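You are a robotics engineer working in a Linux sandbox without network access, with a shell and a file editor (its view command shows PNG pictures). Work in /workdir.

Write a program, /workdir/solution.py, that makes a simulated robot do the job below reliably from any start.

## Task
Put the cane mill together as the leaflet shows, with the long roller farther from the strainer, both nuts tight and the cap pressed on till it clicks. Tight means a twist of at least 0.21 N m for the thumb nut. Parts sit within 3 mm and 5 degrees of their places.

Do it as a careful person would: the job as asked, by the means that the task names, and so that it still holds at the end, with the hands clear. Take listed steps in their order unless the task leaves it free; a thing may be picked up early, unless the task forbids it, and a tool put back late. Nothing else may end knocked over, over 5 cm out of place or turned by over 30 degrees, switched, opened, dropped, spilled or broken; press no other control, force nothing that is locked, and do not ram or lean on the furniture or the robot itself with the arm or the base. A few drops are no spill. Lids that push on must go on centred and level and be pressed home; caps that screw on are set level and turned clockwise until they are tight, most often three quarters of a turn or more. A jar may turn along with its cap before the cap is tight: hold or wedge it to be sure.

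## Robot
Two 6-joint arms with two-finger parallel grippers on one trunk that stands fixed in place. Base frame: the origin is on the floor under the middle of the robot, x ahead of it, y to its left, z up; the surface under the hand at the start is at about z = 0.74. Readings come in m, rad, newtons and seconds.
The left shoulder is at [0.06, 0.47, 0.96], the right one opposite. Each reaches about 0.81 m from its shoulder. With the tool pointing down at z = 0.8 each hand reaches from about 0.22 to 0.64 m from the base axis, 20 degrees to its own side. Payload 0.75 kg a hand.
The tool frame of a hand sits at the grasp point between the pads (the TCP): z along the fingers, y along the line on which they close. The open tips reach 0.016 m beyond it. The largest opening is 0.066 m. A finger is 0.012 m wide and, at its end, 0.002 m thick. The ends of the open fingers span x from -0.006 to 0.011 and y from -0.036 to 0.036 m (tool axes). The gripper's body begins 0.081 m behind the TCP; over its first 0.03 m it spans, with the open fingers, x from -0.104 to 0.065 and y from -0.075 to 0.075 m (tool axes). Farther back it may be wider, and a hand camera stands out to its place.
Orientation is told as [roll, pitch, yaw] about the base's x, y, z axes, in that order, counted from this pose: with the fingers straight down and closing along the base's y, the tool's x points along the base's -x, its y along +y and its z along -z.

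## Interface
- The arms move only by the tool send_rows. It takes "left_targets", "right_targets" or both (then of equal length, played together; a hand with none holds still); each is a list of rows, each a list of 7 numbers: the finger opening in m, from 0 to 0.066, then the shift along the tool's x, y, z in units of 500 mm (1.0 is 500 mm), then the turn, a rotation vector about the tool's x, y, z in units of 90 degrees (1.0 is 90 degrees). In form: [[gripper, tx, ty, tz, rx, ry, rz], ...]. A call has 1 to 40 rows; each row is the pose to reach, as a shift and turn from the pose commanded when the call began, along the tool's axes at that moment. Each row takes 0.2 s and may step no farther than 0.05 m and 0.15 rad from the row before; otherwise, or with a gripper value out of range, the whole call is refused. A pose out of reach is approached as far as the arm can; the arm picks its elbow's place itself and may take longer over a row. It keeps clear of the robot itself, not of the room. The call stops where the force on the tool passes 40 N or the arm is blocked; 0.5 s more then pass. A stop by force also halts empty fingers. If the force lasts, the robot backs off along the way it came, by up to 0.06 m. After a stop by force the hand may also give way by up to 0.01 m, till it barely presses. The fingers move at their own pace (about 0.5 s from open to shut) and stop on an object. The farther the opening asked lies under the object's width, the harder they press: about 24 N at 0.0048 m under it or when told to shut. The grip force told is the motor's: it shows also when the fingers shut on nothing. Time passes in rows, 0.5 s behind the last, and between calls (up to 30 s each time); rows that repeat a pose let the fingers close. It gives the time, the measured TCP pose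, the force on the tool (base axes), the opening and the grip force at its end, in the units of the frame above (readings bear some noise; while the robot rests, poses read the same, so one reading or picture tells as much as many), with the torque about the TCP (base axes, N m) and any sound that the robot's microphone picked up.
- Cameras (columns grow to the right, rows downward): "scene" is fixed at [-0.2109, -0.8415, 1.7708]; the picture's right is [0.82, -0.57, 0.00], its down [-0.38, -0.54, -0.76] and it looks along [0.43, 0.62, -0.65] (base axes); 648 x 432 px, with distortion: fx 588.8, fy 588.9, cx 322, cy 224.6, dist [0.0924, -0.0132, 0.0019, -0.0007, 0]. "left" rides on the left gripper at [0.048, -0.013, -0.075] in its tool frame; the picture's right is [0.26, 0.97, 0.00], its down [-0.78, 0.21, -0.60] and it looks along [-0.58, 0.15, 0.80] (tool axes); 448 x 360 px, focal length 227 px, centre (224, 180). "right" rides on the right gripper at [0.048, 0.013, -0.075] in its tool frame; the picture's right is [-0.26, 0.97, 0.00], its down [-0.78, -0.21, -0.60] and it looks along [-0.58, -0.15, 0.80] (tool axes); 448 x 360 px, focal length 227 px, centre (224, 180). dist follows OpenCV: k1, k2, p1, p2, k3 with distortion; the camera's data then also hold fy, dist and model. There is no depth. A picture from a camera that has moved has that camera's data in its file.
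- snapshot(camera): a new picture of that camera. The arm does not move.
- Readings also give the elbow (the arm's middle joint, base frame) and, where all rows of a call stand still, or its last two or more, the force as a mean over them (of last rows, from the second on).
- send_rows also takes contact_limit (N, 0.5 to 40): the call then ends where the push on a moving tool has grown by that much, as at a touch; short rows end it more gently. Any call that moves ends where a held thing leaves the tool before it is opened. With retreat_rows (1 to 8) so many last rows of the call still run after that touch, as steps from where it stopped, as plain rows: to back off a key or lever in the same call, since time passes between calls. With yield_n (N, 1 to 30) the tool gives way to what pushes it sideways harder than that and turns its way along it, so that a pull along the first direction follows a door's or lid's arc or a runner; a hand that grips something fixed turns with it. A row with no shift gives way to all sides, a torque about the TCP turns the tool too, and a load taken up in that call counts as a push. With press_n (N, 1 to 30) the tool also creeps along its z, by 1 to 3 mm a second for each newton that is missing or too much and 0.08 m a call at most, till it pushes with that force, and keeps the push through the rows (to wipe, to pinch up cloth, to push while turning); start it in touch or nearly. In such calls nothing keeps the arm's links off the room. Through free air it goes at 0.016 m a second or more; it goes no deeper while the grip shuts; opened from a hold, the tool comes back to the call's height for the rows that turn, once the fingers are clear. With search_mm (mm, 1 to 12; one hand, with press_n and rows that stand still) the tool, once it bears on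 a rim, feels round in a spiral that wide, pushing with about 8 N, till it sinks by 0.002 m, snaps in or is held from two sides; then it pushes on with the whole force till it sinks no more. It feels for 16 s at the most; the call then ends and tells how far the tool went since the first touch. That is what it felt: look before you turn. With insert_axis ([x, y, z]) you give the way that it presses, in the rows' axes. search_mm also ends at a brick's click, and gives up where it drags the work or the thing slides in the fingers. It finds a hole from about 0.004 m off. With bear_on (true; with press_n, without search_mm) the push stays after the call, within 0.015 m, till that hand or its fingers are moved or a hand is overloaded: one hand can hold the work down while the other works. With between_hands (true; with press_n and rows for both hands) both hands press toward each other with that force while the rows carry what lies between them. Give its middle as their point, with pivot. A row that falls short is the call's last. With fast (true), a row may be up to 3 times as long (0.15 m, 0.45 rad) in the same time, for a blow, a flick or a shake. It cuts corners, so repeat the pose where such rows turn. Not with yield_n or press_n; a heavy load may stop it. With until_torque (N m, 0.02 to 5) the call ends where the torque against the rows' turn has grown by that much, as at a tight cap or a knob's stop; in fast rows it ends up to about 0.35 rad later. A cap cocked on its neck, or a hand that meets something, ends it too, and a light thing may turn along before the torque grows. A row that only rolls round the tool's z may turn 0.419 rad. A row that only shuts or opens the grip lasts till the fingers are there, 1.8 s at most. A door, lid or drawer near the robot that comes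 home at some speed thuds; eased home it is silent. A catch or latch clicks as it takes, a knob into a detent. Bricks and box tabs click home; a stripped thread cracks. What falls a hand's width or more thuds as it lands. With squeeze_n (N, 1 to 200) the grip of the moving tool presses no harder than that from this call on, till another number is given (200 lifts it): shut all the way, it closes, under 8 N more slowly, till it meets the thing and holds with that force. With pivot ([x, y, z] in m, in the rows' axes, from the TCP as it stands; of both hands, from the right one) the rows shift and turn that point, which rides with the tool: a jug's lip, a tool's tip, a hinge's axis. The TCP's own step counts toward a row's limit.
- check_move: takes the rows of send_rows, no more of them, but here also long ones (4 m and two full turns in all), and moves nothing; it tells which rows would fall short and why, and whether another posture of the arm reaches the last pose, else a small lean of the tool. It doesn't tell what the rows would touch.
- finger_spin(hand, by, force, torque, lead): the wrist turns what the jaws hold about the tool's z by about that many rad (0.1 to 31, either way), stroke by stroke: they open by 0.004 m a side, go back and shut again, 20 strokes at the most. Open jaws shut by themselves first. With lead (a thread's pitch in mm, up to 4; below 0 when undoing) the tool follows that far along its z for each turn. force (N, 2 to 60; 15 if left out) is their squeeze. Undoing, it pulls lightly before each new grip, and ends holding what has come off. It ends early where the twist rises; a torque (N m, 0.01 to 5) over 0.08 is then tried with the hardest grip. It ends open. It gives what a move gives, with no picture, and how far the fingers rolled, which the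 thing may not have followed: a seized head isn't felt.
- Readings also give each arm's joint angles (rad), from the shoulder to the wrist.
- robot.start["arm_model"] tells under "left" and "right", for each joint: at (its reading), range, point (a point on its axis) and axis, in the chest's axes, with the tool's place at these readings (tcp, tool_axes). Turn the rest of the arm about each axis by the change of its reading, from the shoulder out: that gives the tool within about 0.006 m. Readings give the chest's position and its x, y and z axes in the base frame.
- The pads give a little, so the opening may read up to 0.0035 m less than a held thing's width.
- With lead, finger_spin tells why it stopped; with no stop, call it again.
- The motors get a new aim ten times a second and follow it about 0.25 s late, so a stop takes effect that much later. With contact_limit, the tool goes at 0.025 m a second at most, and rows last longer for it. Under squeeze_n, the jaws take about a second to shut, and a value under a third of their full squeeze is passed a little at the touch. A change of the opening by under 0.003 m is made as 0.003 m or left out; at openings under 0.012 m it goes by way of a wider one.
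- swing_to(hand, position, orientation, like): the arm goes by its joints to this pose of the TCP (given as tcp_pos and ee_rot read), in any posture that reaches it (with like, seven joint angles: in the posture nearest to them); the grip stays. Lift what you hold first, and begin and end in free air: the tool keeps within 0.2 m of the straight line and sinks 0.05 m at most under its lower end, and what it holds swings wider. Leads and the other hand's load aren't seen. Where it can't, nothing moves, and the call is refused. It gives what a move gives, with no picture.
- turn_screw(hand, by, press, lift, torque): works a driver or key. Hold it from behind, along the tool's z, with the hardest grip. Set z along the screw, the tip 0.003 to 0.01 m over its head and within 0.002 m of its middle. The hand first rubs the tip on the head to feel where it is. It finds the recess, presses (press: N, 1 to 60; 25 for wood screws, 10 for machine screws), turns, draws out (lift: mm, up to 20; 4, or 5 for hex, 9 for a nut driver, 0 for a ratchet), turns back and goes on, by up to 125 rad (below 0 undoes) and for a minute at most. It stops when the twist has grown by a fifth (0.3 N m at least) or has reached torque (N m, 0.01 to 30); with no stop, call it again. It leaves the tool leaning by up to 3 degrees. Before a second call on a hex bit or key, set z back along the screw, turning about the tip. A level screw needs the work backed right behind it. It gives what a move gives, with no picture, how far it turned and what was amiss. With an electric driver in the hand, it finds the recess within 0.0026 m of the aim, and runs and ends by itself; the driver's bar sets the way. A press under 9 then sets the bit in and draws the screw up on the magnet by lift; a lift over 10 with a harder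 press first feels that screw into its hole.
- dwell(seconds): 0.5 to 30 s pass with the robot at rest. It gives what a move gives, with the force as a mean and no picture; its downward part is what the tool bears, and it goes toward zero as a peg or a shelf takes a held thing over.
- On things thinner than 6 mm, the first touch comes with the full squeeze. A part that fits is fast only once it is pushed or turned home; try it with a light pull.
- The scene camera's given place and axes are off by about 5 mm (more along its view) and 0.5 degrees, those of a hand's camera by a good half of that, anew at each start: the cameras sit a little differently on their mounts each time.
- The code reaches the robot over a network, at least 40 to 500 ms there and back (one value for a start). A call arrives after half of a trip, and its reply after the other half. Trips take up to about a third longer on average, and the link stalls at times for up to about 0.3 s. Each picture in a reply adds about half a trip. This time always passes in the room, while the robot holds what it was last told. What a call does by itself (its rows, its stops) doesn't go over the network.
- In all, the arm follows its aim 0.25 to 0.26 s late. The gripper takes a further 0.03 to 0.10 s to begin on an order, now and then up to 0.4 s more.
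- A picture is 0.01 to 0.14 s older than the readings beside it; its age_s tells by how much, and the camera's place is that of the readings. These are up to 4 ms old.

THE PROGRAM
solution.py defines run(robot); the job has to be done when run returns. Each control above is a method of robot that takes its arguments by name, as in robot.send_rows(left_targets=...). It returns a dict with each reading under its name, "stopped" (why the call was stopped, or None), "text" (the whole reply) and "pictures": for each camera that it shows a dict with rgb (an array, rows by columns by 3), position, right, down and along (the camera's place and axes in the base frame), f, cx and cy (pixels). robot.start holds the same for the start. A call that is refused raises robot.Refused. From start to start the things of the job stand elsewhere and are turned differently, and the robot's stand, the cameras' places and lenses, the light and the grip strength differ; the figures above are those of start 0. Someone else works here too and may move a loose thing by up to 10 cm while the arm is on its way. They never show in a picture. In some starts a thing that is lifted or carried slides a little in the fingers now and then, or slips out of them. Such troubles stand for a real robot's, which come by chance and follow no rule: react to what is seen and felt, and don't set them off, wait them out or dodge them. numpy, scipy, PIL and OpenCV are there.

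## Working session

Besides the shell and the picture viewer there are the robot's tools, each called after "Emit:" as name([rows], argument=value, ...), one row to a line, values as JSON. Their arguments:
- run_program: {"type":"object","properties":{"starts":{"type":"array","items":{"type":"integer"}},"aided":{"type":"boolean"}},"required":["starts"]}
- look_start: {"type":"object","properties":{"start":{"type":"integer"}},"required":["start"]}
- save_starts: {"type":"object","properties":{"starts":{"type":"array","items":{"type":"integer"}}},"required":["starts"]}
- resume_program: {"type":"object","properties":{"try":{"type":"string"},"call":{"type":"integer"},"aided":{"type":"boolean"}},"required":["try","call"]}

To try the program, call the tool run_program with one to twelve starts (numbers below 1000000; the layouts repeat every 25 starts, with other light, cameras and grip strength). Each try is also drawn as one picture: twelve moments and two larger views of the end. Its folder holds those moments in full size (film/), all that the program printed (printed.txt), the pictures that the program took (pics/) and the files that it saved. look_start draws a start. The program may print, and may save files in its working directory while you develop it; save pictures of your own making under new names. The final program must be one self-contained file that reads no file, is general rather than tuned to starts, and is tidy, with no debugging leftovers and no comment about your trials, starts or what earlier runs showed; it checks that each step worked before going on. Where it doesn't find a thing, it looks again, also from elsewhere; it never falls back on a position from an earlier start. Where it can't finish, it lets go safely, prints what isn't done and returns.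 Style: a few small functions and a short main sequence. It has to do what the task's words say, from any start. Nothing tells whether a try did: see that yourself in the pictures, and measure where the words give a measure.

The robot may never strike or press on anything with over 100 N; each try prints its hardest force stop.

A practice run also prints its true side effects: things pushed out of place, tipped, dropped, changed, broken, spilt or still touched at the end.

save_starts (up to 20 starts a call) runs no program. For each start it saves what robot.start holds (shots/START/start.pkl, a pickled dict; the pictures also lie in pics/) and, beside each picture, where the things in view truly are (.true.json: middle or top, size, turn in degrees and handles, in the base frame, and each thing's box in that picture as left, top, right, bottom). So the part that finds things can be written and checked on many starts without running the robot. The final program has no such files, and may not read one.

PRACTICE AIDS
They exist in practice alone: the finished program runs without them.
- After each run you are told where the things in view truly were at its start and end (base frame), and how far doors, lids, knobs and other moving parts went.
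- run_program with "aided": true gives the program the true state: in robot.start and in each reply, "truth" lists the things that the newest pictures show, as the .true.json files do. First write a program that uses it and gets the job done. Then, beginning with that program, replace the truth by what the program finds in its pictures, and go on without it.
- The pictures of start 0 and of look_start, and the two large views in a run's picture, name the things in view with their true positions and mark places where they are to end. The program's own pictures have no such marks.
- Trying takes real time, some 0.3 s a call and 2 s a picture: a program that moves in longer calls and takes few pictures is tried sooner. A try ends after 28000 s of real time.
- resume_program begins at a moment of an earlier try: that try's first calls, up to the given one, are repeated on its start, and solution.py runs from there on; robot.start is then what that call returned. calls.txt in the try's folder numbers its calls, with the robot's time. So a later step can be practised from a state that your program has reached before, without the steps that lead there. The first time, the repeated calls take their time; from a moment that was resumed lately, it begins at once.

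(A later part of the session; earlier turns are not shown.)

Emit:
run_program(starts=[200,201,202,203,204,205,206,207,208,209,210,211])

```text
start 200: the program ran to its end; ended at 2146 s after 822 calls; force stops 0; side effects: none; picture: runs/046_start200/film.png
truly, at the start (base frame, m): bronze bush middle [0.279, 0.368, 0.75], turned 166.0 degrees; bronze bush middle [0.26, 0.181, 0.75], turned 149.0 degrees; bronze bush middle [0.309, 0.099, 0.75], turned -133.0 degrees; bronze bush middle [0.314, -0.17, 0.75], turned 37.0 degrees; juice strainer middle [0.602, 0.102, 0.76], turned 83.0 degrees; feed guide middle [0.264, -0.047, 0.78], turned -53.0 degrees; long roller middle [0.364, 0.448, 0.818], turned 58.0 degrees; mill gear middle [0.473, -0.22, 0.751], turned 153.0 degrees; short roller middle [0.476, 0.466, 0.804], turned -76.0 degrees; mill gear middle [0.312, -0.312, 0.751], turned -151.0 degrees; mill bridge middle [0.447, 0.295, 0.745], turned -90.0 degrees; mill crank middle [0.483, -0.418, 0.769], turned -38.0 degrees; thumb nut middle [0.35, 0.249, 0.748], turned -100.0 degrees; thumb nut middle [0.598, -0.006, 0.748], turned -81.0 degrees; shaft cap middle [0.482, -0.304, 0.748], turned 124.0 degrees; roller holder middle [0.53, 0.275, 0.752], turned -90.0 degrees
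truly, at the end (base frame, m): bronze bush middle [0.47, 0.026, 0.885], turned 10.0 degrees; bronze bush middle [0.47, -0.028, 0.885], turned -90.0 degrees; juice strainer middle [0.424, -0.072, 0.792], turned 58.0 degrees; feed guide middle [0.421, 0.0, 0.824], turned -90.0 degrees; long roller middle [0.47, 0.027, 0.868], turned 119.0 degrees; short roller middle [0.47, -0.027, 0.854], turned -10.0 degrees; mill gear middle [0.47, 0.026, 0.907], turned 118.0 degrees; mill bridge middle [0.47, -0.001, 0.881], turned -90.0 degrees; mill crank middle [0.444, 0.073, 0.945], turned 120.0 degrees; thumb nut middle [0.47, 0.092, 0.895], turned -163.0 degrees; thumb nut middle [0.47, -0.092, 0.895], turned -93.0 degrees; roller holder middle [0.53, 0.275, 0.752], turned -90.0 degrees
The mill is put together.

start 201: the program ran to its end; ended at 2294 s after 798 calls; force stops 0; side effects: none; picture: runs/046_start201/film.png
truly, at the start (base frame, m): bronze bush middle [0.405, -0.154, 0.75], turned -21.0 degrees; bronze bush middle [0.348, 0.16, 0.75], turned -15.0 degrees; bronze bush middle [0.349, -0.108, 0.75], turned -161.0 degrees; bronze bush middle [0.349, -0.165, 0.75], turned -8.0 degrees; juice strainer middle [0.337, -0.023, 0.76], turned -158.0 degrees; feed guide middle [0.355, 0.055, 0.78], turned 176.0 degrees; long roller middle [0.412, 0.306, 0.818], turned -33.0 degrees; mill gear middle [0.662, -0.142, 0.751], turned 153.0 degrees; short roller middle [0.634, 0.138, 0.804], turned -169.0 degrees; mill gear middle [0.659, -0.27, 0.751], turned 125.0 degrees; mill bridge middle [0.421, 0.437, 0.745], turned 162.0 degrees; mill crank middle [0.331, -0.307, 0.769], turned -68.0 degrees; thumb nut middle [0.408, 0.224, 0.748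], turned 14.0 degrees; thumb nut middle [0.581, -0.351, 0.748], turned -102.0 degrees; shaft cap middle [0.525, -0.296, 0.748], turned 61.0 degrees; cane mill base middle [0.502, 0.0, 0.82], turned -90.0 degrees
truly, at the end (base frame, m): bronze bush middle [0.52, 0.026, 0.885], turned -160.0 degrees; juice strainer middle [0.475, -0.072, 0.792], turned 179.0 degrees; feed guide middle [0.471, 0.001, 0.824], turned -90.0 degrees; long roller middle [0.52, 0.026, 0.868], turned 63.0 degrees; mill gear middle [0.52, -0.027, 0.907], turned 165.0 degrees; short roller middle [0.52, -0.027, 0.854], turned -105.0 degrees; mill bridge middle [0.52, -0.001, 0.881], turned -90.0 degrees; mill crank middle [0.472, 0.051, 0.945], turned 153.0 degrees; thumb nut middle [0.52, 0.092, 0.895], turned 117.0 degrees; thumb nut middle [0.52, -0.092, 0.895], turned 172.0 degrees; shaft cap middle [0.52, 0.026, 0.944], turned -17.0 degrees
The mill is put together.

start 202: the program ran to its end; ended at 2273 s after 868 calls; force stops 0; side effects: none; picture: runs/046_start202/film.png
truly, at the start (base frame, m): bronze bush middle [0.348, -0.088, 0.75], turned -27.0 degrees; bronze bush middle [0.442, 0.436, 0.75], turned -141.0 degrees; bronze bush middle [0.342, -0.366, 0.75], turned -78.0 degrees; bronze bush middle [0.289, -0.173, 0.75], turned 141.0 degrees; juice strainer middle [0.465, -0.303, 0.76], turned 133.0 degrees; feed guide middle [0.379, 0.049, 0.78], turned -107.0 degrees; long roller middle [0.48, 0.278, 0.818], turned -22.0 degrees; mill gear middle [0.665, -0.224, 0.751], turned -86.0 degrees; short roller middle [0.637, -0.047, 0.804], turned 104.0 degrees; mill gear middle [0.582, -0.244, 0.751], turned -179.0 degrees; mill bridge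 middle [0.434, 0.277, 0.745], turned 94.0 degrees; mill crank middle [0.533, -0.46, 0.769], turned -22.0 degrees; thumb nut middle [0.354, 0.155, 0.748], turned 42.0 degrees; thumb nut middle [0.35, -0.248, 0.748], turned 105.0 degrees; shaft cap middle [0.532, -0.175, 0.748], turned 171.0 degrees; cane mill base middle [0.502, 0.0, 0.82], turned -90.0 degrees
truly, at the end (base frame, m): bronze bush middle [0.52, 0.026, 0.885], turned 51.0 degrees; bronze bush middle [0.52, -0.028, 0.886], turned 172.0 degrees; juice strainer middle [0.474, -0.072, 0.792], turned -121.0 degrees; feed guide middle [0.471, 0.0, 0.824], turned -89.0 degrees; long roller middle [0.52, 0.026, 0.868], turned -138.0 degrees; mill gear middle [0.52, -0.028, 0.907], turned -85.0 degrees; short roller middle [0.52, -0.028, 0.854], turned -83.0 degrees; mill gear middle [0.52, 0.026, 0.907], turned 131.0 degrees; mill bridge middle [0.52, -0.001, 0.881], turned 90.0 degrees; mill crank middle [0.484, 0.066, 0.945], turned 132.0 degrees; thumb nut middle [0.52, 0.092, 0.895], turned 139.0 degrees; thumb nut middle [0.52, -0.092, 0.895], turned -173.0 degrees; shaft cap middle [0.52, 0.026, 0.944], turned 129.0 degrees
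short roller: the short roller is not in the fingers
The mill is put together.

start 203: the program ran to its end; ended at 2231 s after 843 calls; force stops 0; side effects: none; picture: runs/046_start203/film.png
truly, at the start (base frame, m): bronze bush middle [0.309, -0.106, 0.75], turned -4.0 degrees; bronze bush middle [0.313, 0.203, 0.75], turned 179.0 degrees; bronze bush middle [0.454, -0.206, 0.75], turned 18.0 degrees; bronze bush middle [0.366, -0.332, 0.75], turned 105.0 degrees; juice strainer middle [0.632, -0.037, 0.76], turned -81.0 degrees; feed guide middle [0.334, 0.021, 0.78], turned 117.0 degrees; long roller middle [0.688, 0.222, 0.818], turned -78.0 degrees; mill gear middle [0.636, -0.383, 0.751], turned 107.0 degrees; short roller middle [0.404, 0.386, 0.804], turned 83.0 degrees; mill gear middle [0.331, -0.202, 0.751], turned 69.0 degrees; mill bridge middle [0.393, 0.194, 0.745], turned -95.0 degrees; mill crank middle [0.53, -0.297, 0.769], turned 90.0 degrees; thumb nut middle [0.3, 0.346, 0.748], turned -176.0 degrees; thumb nut middle [0.314, -0.296, 0.748], turned -171.0 degrees; shaft cap middle [0.584, -0.481, 0.748], turned -50.0 degrees; cane mill base middle [0.502, -0.05, 0.82], turned -90.0 degrees
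truly, at the end (base frame, m): juice strainer middle [0.475, -0.121, 0.792], turned 172.0 degrees; feed guide middle [0.471, -0.051, 0.824], turned -91.0 degrees; long roller middle [0.52, -0.024, 0.868], turned -81.0 degrees; mill gear middle [0.52, -0.078, 0.907], turned 129.0 degrees; short roller middle [0.52, -0.078, 0.854], turned -53.0 degrees; mill gear middle [0.52, -0.024, 0.907], turned -173.0 degrees; mill bridge middle [0.52, -0.051, 0.881], turned -90.0 degrees; mill crank middle [0.468, -0.032, 0.945], turned -171.0 degrees; thumb nut middle [0.52, -0.142, 0.895], turned 33.0 degrees
bush: the bush is not where it was
The mill is put together.

start 204: the program ran to its end; ended at 4500 s after 1338 calls; force stops 0; side effects: none; picture: runs/046_start204/film.png
truly, at the start (base frame, m): bronze bush middle [0.317, 0.341, 0.75], turned 76.0 degrees; bronze bush middle [0.253, 0.279, 0.75], turned -90.0 degrees; bronze bush middle [0.562, -0.161, 0.75], turned -128.0 degrees; bronze bush middle [0.42, -0.213, 0.75], turned -6.0 degrees; juice strainer middle [0.307, -0.262, 0.76], turned 177.0 degrees; feed guide middle [0.304, 0.128, 0.78], turned -166.0 degrees; long roller middle [0.324, 0.274, 0.818], turned 180.0 degrees; mill gear middle [0.628, -0.011, 0.751], turned 165.0 degrees; short roller middle [0.362, 0.43, 0.804], turned -6.0 degrees; mill gear middle [0.523, -0.439, 0.751], turned -78.0 degrees; mill bridge middle [0.394, 0.258, 0.745], turned -93.0 degrees; mill crank middle [0.499, -0.285, 0.769], turned 84.0 degrees; thumb nut middle [0.263, 0.023, 0.748], turned 54.0 degrees; thumb nut middle [0.655, -0.246, 0.748], turned 3.0 degrees; shaft cap middle [0.4, -0.264, 0.748], turned 20.0 degrees; cane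 mill base middle [0.452, 0.0, 0.82], turned -90.0 degrees
truly, at the end (base frame, m): bronze bush middle [0.317, 0.341, 0.75], turned 76.0 degrees; bronze bush middle [0.253, 0.279, 0.75], turned -90.0 degrees; bronze bush middle [0.47, -0.027, 0.797], turned -164.0 degrees; bronze bush middle [0.47, 0.026, 0.797], turned 89.0 degrees; juice strainer middle [0.424, -0.072, 0.792], turned -109.0 degrees; feed guide middle [0.304, 0.128, 0.78], turned -166.0 degrees; long roller middle [0.324, 0.274, 0.818], turned 180.0 degrees; mill gear middle [0.622, -0.122, 0.751], turned -180.0 degrees; short roller middle [0.362, 0.43, 0.804], turned -6.0 degrees; mill gear middle [0.523, -0.439, 0.751], turned -78.0 degrees; mill bridge middle [0.394, 0.258, 0.745], turned -93.0 degrees; mill crank middle [0.499, -0.285, 0.769], turned 84.0 degrees; thumb nut middle [0.263, 0.023, 0.748], turned 54.0 degrees; shaft cap middle [0.4, -0.264, 0.748], turned 20.0 degrees; roller holder middle [0.53, 0.275, 0.752], turned -90.0 degrees
short roller: the short roller is nowhere to be seen
short roller: the short roller is nowhere to be seen
short roller: the short roller is nowhere to be seen
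short roller: the short roller is nowhere to be seen
short roller: the short roller is nowhere to be seen
short roller: the short roller is nowhere to be seen
short roller: the short roller is nowhere to be seen
short roller: the short roller is nowhere to be seen
Not done: short roller, long roller, guide, bridge, bush, bush, nut, nut, gear, gear, crank, cap

start 205: the program ran to its end; ended at 2563 s after 898 calls; force stops 0; side effects: none; picture: runs/046_start205/film.png
truly, at the start (base frame, m): bronze bush middle [0.34, 0.107, 0.75], turned 4.0 degrees; bronze bush middle [0.216, 0.072, 0.75], turned -9.0 degrees; bronze bush middle [0.538, -0.034, 0.75], turned -114.0 degrees; bronze bush middle [0.316, -0.297, 0.75], turned -29.0 degrees; juice strainer middle [0.288, -0.382, 0.76], turned -39.0 degrees; feed guide middle [0.266, -0.033, 0.78], turned 71.0 degrees; long roller middle [0.287, 0.209, 0.818], turned 89.0 degrees; mill gear middle [0.503, -0.477, 0.751], turned -84.0 degrees; short roller middle [0.493, 0.216, 0.764], turned -108.0 degrees; mill gear middle [0.557, -0.213, 0.751], turned -97.0 degrees; mill bridge middle [0.403, 0.202, 0.745], turned -92.0 degrees; mill crank middle [0.498, -0.367, 0.769], turned 21.0 degrees; thumb nut middle [0.332, 0.334, 0.748], turned -75.0 degrees; thumb nut middle [0.305, -0.453, 0.748], turned 142.0 degrees; shaft cap middle [0.236, -0.206, 0.748], turned 159.0 degrees; roller holder middle [0.6, 0.127, 0.752], turned -106.0 degrees
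truly, at the end (base frame, m): bronze bush middle [0.419, -0.127, 0.886], turned -90.0 degrees; juice strainer middle [0.374, -0.173, 0.792], turned 9.0 degrees; feed guide middle [0.371, -0.1, 0.824], turned -90.0 degrees; mill gear middle [0.419, -0.073, 0.907], turned -65.0 degrees; short roller middle [0.419, -0.127, 0.854], turned 52.0 degrees; mill gear middle [0.419, -0.127, 0.907], turned 52.0 degrees; mill bridge middle [0.419, -0.1, 0.881], turned -90.0 degrees; mill crank middle [0.468, -0.051, 0.945], turned 24.0 degrees; thumb nut middle [0.42, -0.192, 0.895], turned 101.0 degrees
cap: the cap does not go in
The mill is put together.

start 206: the program ran to its end; ended at 1955 s after 766 calls; force stops 1, the hardest at 61 N; side effects: none; picture: runs/046_start206/film.png
truly, at the start (base frame, m): bronze bush middle [0.288, 0.362, 0.75], turned -58.0 degrees; bronze bush middle [0.305, 0.135, 0.75], turned -12.0 degrees; bronze bush middle [0.315, -0.167, 0.75], turned -12.0 degrees; bronze bush middle [0.363, -0.34, 0.75], turned -178.0 degrees; juice strainer middle [0.375, -0.161, 0.76], turned 98.0 degrees; feed guide middle [0.286, 0.017, 0.78], turned -120.0 degrees; long roller middle [0.307, 0.265, 0.818], turned 86.0 degrees; mill gear middle [0.491, -0.328, 0.751], turned -159.0 degrees; short roller middle [0.379, 0.266, 0.804], turned -88.0 degrees; mill gear middle [0.53, -0.193, 0.751], turned 51.0 degrees; mill bridge middle [0.447, 0.247, 0.745], turned -93.0 degrees; mill crank middle [0.617, -0.01, 0.769], turned -106.0 degrees; thumb nut middle [0.646, 0.227, 0.748], turned -1.0 degrees; thumb nut middle [0.386, -0.277, 0.748], turned -133.0 degrees; shaft cap middle [0.263, -0.149, 0.748], turned 111.0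 degrees; cane mill base middle [0.452, 0.0, 0.82], turned -90.0 degrees
truly, at the end (base frame, m): juice strainer middle [0.424, -0.073, 0.792], turned 28.0 degrees; feed guide middle [0.421, 0.0, 0.824], turned -90.0 degrees; long roller middle [0.47, 0.028, 0.868], turned 143.0 degrees; mill gear middle [0.47, 0.028, 0.907], turned -37.0 degrees; short roller middle [0.47, -0.027, 0.854], turned 21.0 degrees; mill gear middle [0.47, -0.027, 0.907], turned 22.0 degrees; mill bridge middle [0.47, 0.001, 0.881], turned -90.0 degrees; mill crank middle [0.438, -0.015, 0.945], turned -126.0 degrees; thumb nut middle [0.47, -0.092, 0.895], turned -17.0 degrees; thumb nut middle [0.47, 0.092, 0.895], turned -65.0 degrees; shaft cap middle [0.47, 0.027, 0.944], turned 122.0 degrees; roller holder middle [0.53, 0.275, 0.752], turned -90.0 degrees
bush: the bush is not where it was
The mill is put together.

start 207: the program ran to its end; ended at 2297 s after 753 calls; force stops 0; side effects: none; picture: runs/046_start207/film.png
truly, at the start (base frame, m): bronze bush middle [0.301, 0.194, 0.75], turned 173.0 degrees; bronze bush middle [0.307, 0.342, 0.75], turned 157.0 degrees; bronze bush middle [0.277, -0.068, 0.75], turned 99.0 degrees; bronze bush middle [0.277, -0.371, 0.75], turned -152.0 degrees; juice strainer middle [0.293, -0.233, 0.76], turned 74.0 degrees; feed guide middle [0.288, -0.163, 0.78], turned -4.0 degrees; long roller middle [0.698, 0.253, 0.818], turned 2.0 degrees; mill gear middle [0.447, -0.253, 0.751], turned 80.0 degrees; short roller middle [0.426, 0.169, 0.804], turned -165.0 degrees; mill gear middle [0.621, -0.384, 0.751], turned 88.0 degrees; mill bridge middle [0.498, 0.42, 0.745], turned 35.0 degrees; mill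 crank middle [0.339, -0.433, 0.769], turned 179.0 degrees; thumb nut middle [0.358, 0.237, 0.748], turned -139.0 degrees; thumb nut middle [0.614, -0.133, 0.748], turned 156.0 degrees; shaft cap middle [0.497, -0.348, 0.748], turned -99.0 degrees; cane mill base middle [0.452, -0.05, 0.82], turned -90.0 degrees
truly, at the end (base frame, m): bronze bush middle [0.478, -0.028, 0.886], turned -38.0 degrees; bronze bush middle [0.483, -0.082, 0.888], turned -124.0 degrees; juice strainer middle [0.441, -0.132, 0.792], turned 84.0 degrees; feed guide middle [0.431, -0.06, 0.824], turned -84.0 degrees; long roller middle [0.478, -0.028, 0.868], turned 16.0 degrees; mill gear middle [0.447, -0.253, 0.751], turned 80.0 degrees; short roller middle [0.483, -0.082, 0.854], turned -84.0 degrees; mill gear middle [0.621, -0.384, 0.751], turned 88.0 degrees; mill bridge middle [0.481, -0.055, 0.881], turned 95.0 degrees; mill crank middle [0.339, -0.433, 0.769], turned 179.0 degrees; thumb nut middle [0.472, 0.036, 0.895], turned -42.0 degrees; thumb nut middle [0.489, -0.147, 0.895], turned 153.0 degrees; shaft cap middle [0.497, -0.348, 0.748], turned -99.0 degrees
nut: the fingers missed the nut
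nut: the mill is not where it was
nut: the mill is not where it was
nut: the mill is not where it was
nut: the mill is not where it was
nut: the mill is not where it was
nut: the mill is not where it was
nut: the mill is not where it was
Not done: nut, gear, gear, crank, cap

start 208: the program ran to its end; ended at 2069 s after 738 calls; force stops 0; side effects: none; picture: runs/046_start208/film.png
truly, at the start (base frame, m): bronze bush middle [0.539, 0.136, 0.75], turned 56.0 degrees; bronze bush middle [0.652, 0.265, 0.75], turned -165.0 degrees; bronze bush middle [0.369, -0.074, 0.75], turned -7.0 degrees; bronze bush middle [0.367, -0.138, 0.75], turned 176.0 degrees; juice strainer middle [0.209, 0.054, 0.76], turned 114.0 degrees; feed guide middle [0.306, 0.502, 0.78], turned -28.0 degrees; long roller middle [0.562, 0.213, 0.818], turned 30.0 degrees; mill gear middle [0.371, -0.263, 0.751], turned 121.0 degrees; short roller middle [0.283, 0.399, 0.804], turned 162.0 degrees; mill gear middle [0.494, -0.295, 0.751], turned -170.0 degrees; mill bridge middle [0.514, 0.546, 0.745], turned 178.0 degrees; mill crank middle [0.251, -0.226, 0.769], turned 79.0 degrees; thumb nut middle [0.396, 0.277, 0.748], turned 77.0 degrees; thumb nut middle [0.477, -0.196, 0.748], turned -71.0 degrees; shaft cap middle [0.433, -0.074, 0.748], turned -168.0 degrees; cane mill base middle [0.402, 0.1, 0.82], turned -90.0 degrees
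truly, at the end (base frame, m): juice strainer middle [0.375, 0.027, 0.792], turned -124.0 degrees; feed guide middle [0.371, 0.1, 0.824], turned -91.0 degrees; long roller middle [0.42, 0.127, 0.868], turned 127.0 degrees; mill gear middle [0.419, 0.127, 0.907], turned 37.0 degrees; short roller middle [0.419, 0.073, 0.854], turned 97.0 degrees; mill gear middle [0.419, 0.073, 0.907], turned 7.0 degrees; mill bridge middle [0.42, 0.1, 0.881], turned 90.0 degrees; mill crank middle [0.452, 0.084, 0.945], turned -53.0 degrees; thumb nut middle [0.42, 0.192, 0.895], turned 88.0 degrees; thumb nut middle [0.42, 0.008, 0.895], turned 16.0 degrees; shaft cap middle [0.42, 0.127, 0.944], turned 108.0 degrees; roller holder middle [0.48, 0.375, 0.752], turned -90.0 degrees
The mill is put together.

start 209: the program ran to its end; ended at 2245 s after 871 calls; force stops 0; side effects: none; picture: runs/046_start209/film.png
truly, at the start (base frame, m): bronze bush middle [0.251, 0.287, 0.75], turned -157.0 degrees; bronze bush middle [0.283, -0.088, 0.75], turned -92.0 degrees; bronze bush middle [0.299, 0.016, 0.75], turned 135.0 degrees; juice strainer middle [0.311, -0.319, 0.76], turned -23.0 degrees; feed guide middle [0.313, 0.148, 0.78], turned -61.0 degrees; long roller middle [0.628, 0.144, 0.818], turned 67.0 degrees; mill gear middle [0.555, -0.161, 0.751], turned -50.0 degrees; short roller middle [0.312, 0.479, 0.804], turned -101.0 degrees; mill gear middle [0.601, -0.285, 0.751], turned -81.0 degrees; mill bridge middle [0.453, 0.323, 0.745], turned -91.0 degrees; mill crank middle [0.361, -0.162, 0.769], turned 155.0 degrees; thumb nut middle [0.385, 0.365, 0.748], turned -106.0 degrees; thumb nut middle [0.512, -0.306, 0.748], turned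 -163.0 degrees; shaft cap middle [0.403, -0.261, 0.748], turned 91.0 degrees; roller holder middle [0.53, 0.325, 0.752], turned -90.0 degrees; cane mill base middle [0.452, 0.05, 0.82], turned -90.0 degrees
truly, at the end (base frame, m): bronze bush middle [0.469, 0.077, 0.887], turned -92.0 degrees; juice strainer middle [0.425, -0.022, 0.792], turned 66.0 degrees; feed guide middle [0.421, 0.05, 0.824], turned -91.0 degrees; long roller middle [0.47, 0.077, 0.868], turned -47.0 degrees; mill gear middle [0.469, 0.024, 0.907], turned -61.0 degrees; short roller middle [0.469, 0.024, 0.854], turned -61.0 degrees; mill gear middle [0.47, 0.077, 0.907], turned -138.0 degrees; mill bridge middle [0.47, 0.05, 0.881], turned -90.0 degrees; mill crank middle [0.433, 0.116, 0.945], turned 133.0 degrees; thumb nut middle [0.47, 0.142, 0.895], turned -177.0 degrees; thumb nut middle [0.47, -0.042, 0.895], turned -35.0 degrees; shaft cap middle [0.47, 0.077, 0.945], turned -120.0 degrees; roller holder middle [0.53, 0.325, 0.752], turned -90.0 degrees
bush: stopped in row 6 (left hand): the held thing left the tool; the commanded pose is now the measured one
The mill is put together.

start 210: the program ran to its end; ended at 2220 s after 779 calls; force stops 0; side effects: none; picture: runs/046_start210/film.png
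truly, at the start (base frame, m): bronze bush middle [0.312, 0.246, 0.75], turned 20.0 degrees; bronze bush middle [0.395, 0.506, 0.75], turned -145.0 degrees; bronze bush middle [0.575, -0.236, 0.75], turned 63.0 degrees; bronze bush middle [0.355, -0.265, 0.75], turned -57.0 degrees; juice strainer middle [0.339, -0.198, 0.76], turned -43.0 degrees; feed guide middle [0.298, 0.424, 0.78], turned 161.0 degrees; long roller middle [0.277, 0.139, 0.818], turned 66.0 degrees; mill gear middle [0.571, -0.141, 0.751], turned 42.0 degrees; short roller middle [0.456, 0.367, 0.804], turned 48.0 degrees; mill gear middle [0.547, -0.324, 0.751], turned 17.0 degrees; mill bridge middle [0.413, 0.319, 0.745], turned -82.0 degrees; mill crank middle [0.416, -0.202, 0.769], turned -82.0 degrees; thumb nut middle [0.304, 0.339, 0.748], turned -175.0 degrees; thumb nut middle [0.465, -0.305, 0.748], turned -70.0 degrees; shaft cap middle [0.583, -0.058, 0.748], turned -54.0 degrees; cane mill base middle [0.452, 0.05, 0.82], turned -90.0 degrees
truly, at the end (base frame, m): bronze bush middle [0.47, 0.077, 0.886], turned 35.0 degrees; bronze bush middle [0.47, 0.023, 0.885], turned 59.0 degrees; juice strainer middle [0.425, -0.021, 0.792], turned 24.0 degrees; feed guide middle [0.42, 0.05, 0.824], turned -90.0 degrees; long roller middle [0.469, 0.077, 0.868], turned 50.0 degrees; mill gear middle [0.47, 0.023, 0.907], turned 84.0 degrees; short roller middle [0.47, 0.023, 0.854], turned -100.0 degrees; mill gear middle [0.469, 0.076, 0.907], turned 141.0 degrees; mill bridge middle [0.47, 0.05, 0.881], turned -90.0 degrees; mill crank middle [0.511, 0.043, 0.945], turned -39.0 degrees; thumb nut middle [0.47, 0.142, 0.895], turned 131.0 degrees; thumb nut middle [0.47, -0.042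, 0.895], turned -154.0 degrees; shaft cap middle [0.47, 0.077, 0.944], turned -78.0 degrees; roller holder middle [0.53, 0.325, 0.752], turned -90.0 degrees
The mill is put together.

start 211: the program ran to its end; ended at 2971 s after 1085 calls; force stops 1, the hardest at 40 N; side effects: none; picture: runs/046_start211/film.png
truly, at the start (base frame, m): bronze bush middle [0.315, 0.272, 0.75], turned 30.0 degrees; bronze bush middle [0.387, 0.196, 0.75], turned -56.0 degrees; bronze bush middle [0.342, 0.113, 0.75], turned -145.0 degrees; bronze bush middle [0.364, -0.328, 0.75], turned 94.0 degrees; juice strainer middle [0.497, 0.104, 0.76], turned 175.0 degrees; feed guide middle [0.34, -0.121, 0.78], turned 106.0 degrees; long roller middle [0.546, 0.042, 0.787], turned 166.0 degrees; mill gear middle [0.647, -0.217, 0.751], turned 63.0 degrees; short roller middle [0.664, -0.038, 0.804], turned -11.0 degrees; mill gear middle [0.492, -0.346, 0.751], turned -4.0 degrees; mill bridge middle [0.492, 0.311, 0.745], turned -85.0 degrees; mill crank middle [0.444, -0.433, 0.769], turned -175.0 degrees; thumb nut middle [0.415, 0.31, 0.748], turned 85.0 degrees; thumb nut middle [0.342, -0.449, 0.748], turned 98.0 degrees; shaft cap middle [0.299, -0.354, 0.748], turned 110.0 degrees; roller holder middle [0.608, 0.194, 0.752], turned -74.0 degrees
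truly, at the end (base frame, m): juice strainer middle [0.474, -0.171, 0.792], turned 82.0 degrees; feed guide middle [0.471, -0.1, 0.824], turned -89.0 degrees; long roller middle [0.521, -0.073, 0.868], turned -167.0 degrees; mill gear middle [0.52, -0.127, 0.908], turned 89.0 degrees; short roller middle [0.52, -0.127, 0.854], turned -1.0 degrees; mill gear middle [0.521, -0.073, 0.907], turned 106.0 degrees; mill bridge middle [0.521, -0.1, 0.881], turned -90.0 degrees; mill crank middle [0.509, -0.021, 0.945], turned 103.0 degrees; thumb nut middle [0.52, -0.192, 0.895], turned 107.0 degrees
bush: stopped in row 6 (right hand): the held thing left the tool; the commanded pose is now the measured one
bridge: the bridge does not go down
The mill is put together.
```

```bash
cd /workdir
ls runs/046_start204 runs/046_start204/pics | head -60 | tr '\n' ' '
```

```text
runs/046_start204: calls.txt film film.png pics printed.txt solution.py  runs/046_start204/pics: 000_left.json 000_left.png 000_right.json 000_right.png 000_scene.json 000_scene.png 004_left.json 004_left.png 006_left.json 006_left.png 009_left.json 009_left.png 011_left.json 011_left.png 014_left.json 014_left.png 016_left.json 016_left.png 019_left.json 019_left.png 023_left.json 023_left.png 026_left.json 026_left.png 028_left.json 028_left.png 034_right.json 034_right.png 036_right.json 036_right.png 039_right.json 039_right.png 041_right.json 041_right.png 044_right.json 044_right.png 046_right.json 046_right.png 049_right.json 049_right.png 053_right.json 053_right.png 056_right.json 056_right.png 058_right.json 058_right.png 062_right.json 062_right.png 066_right.json 066_right.png 070_right.json 
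```

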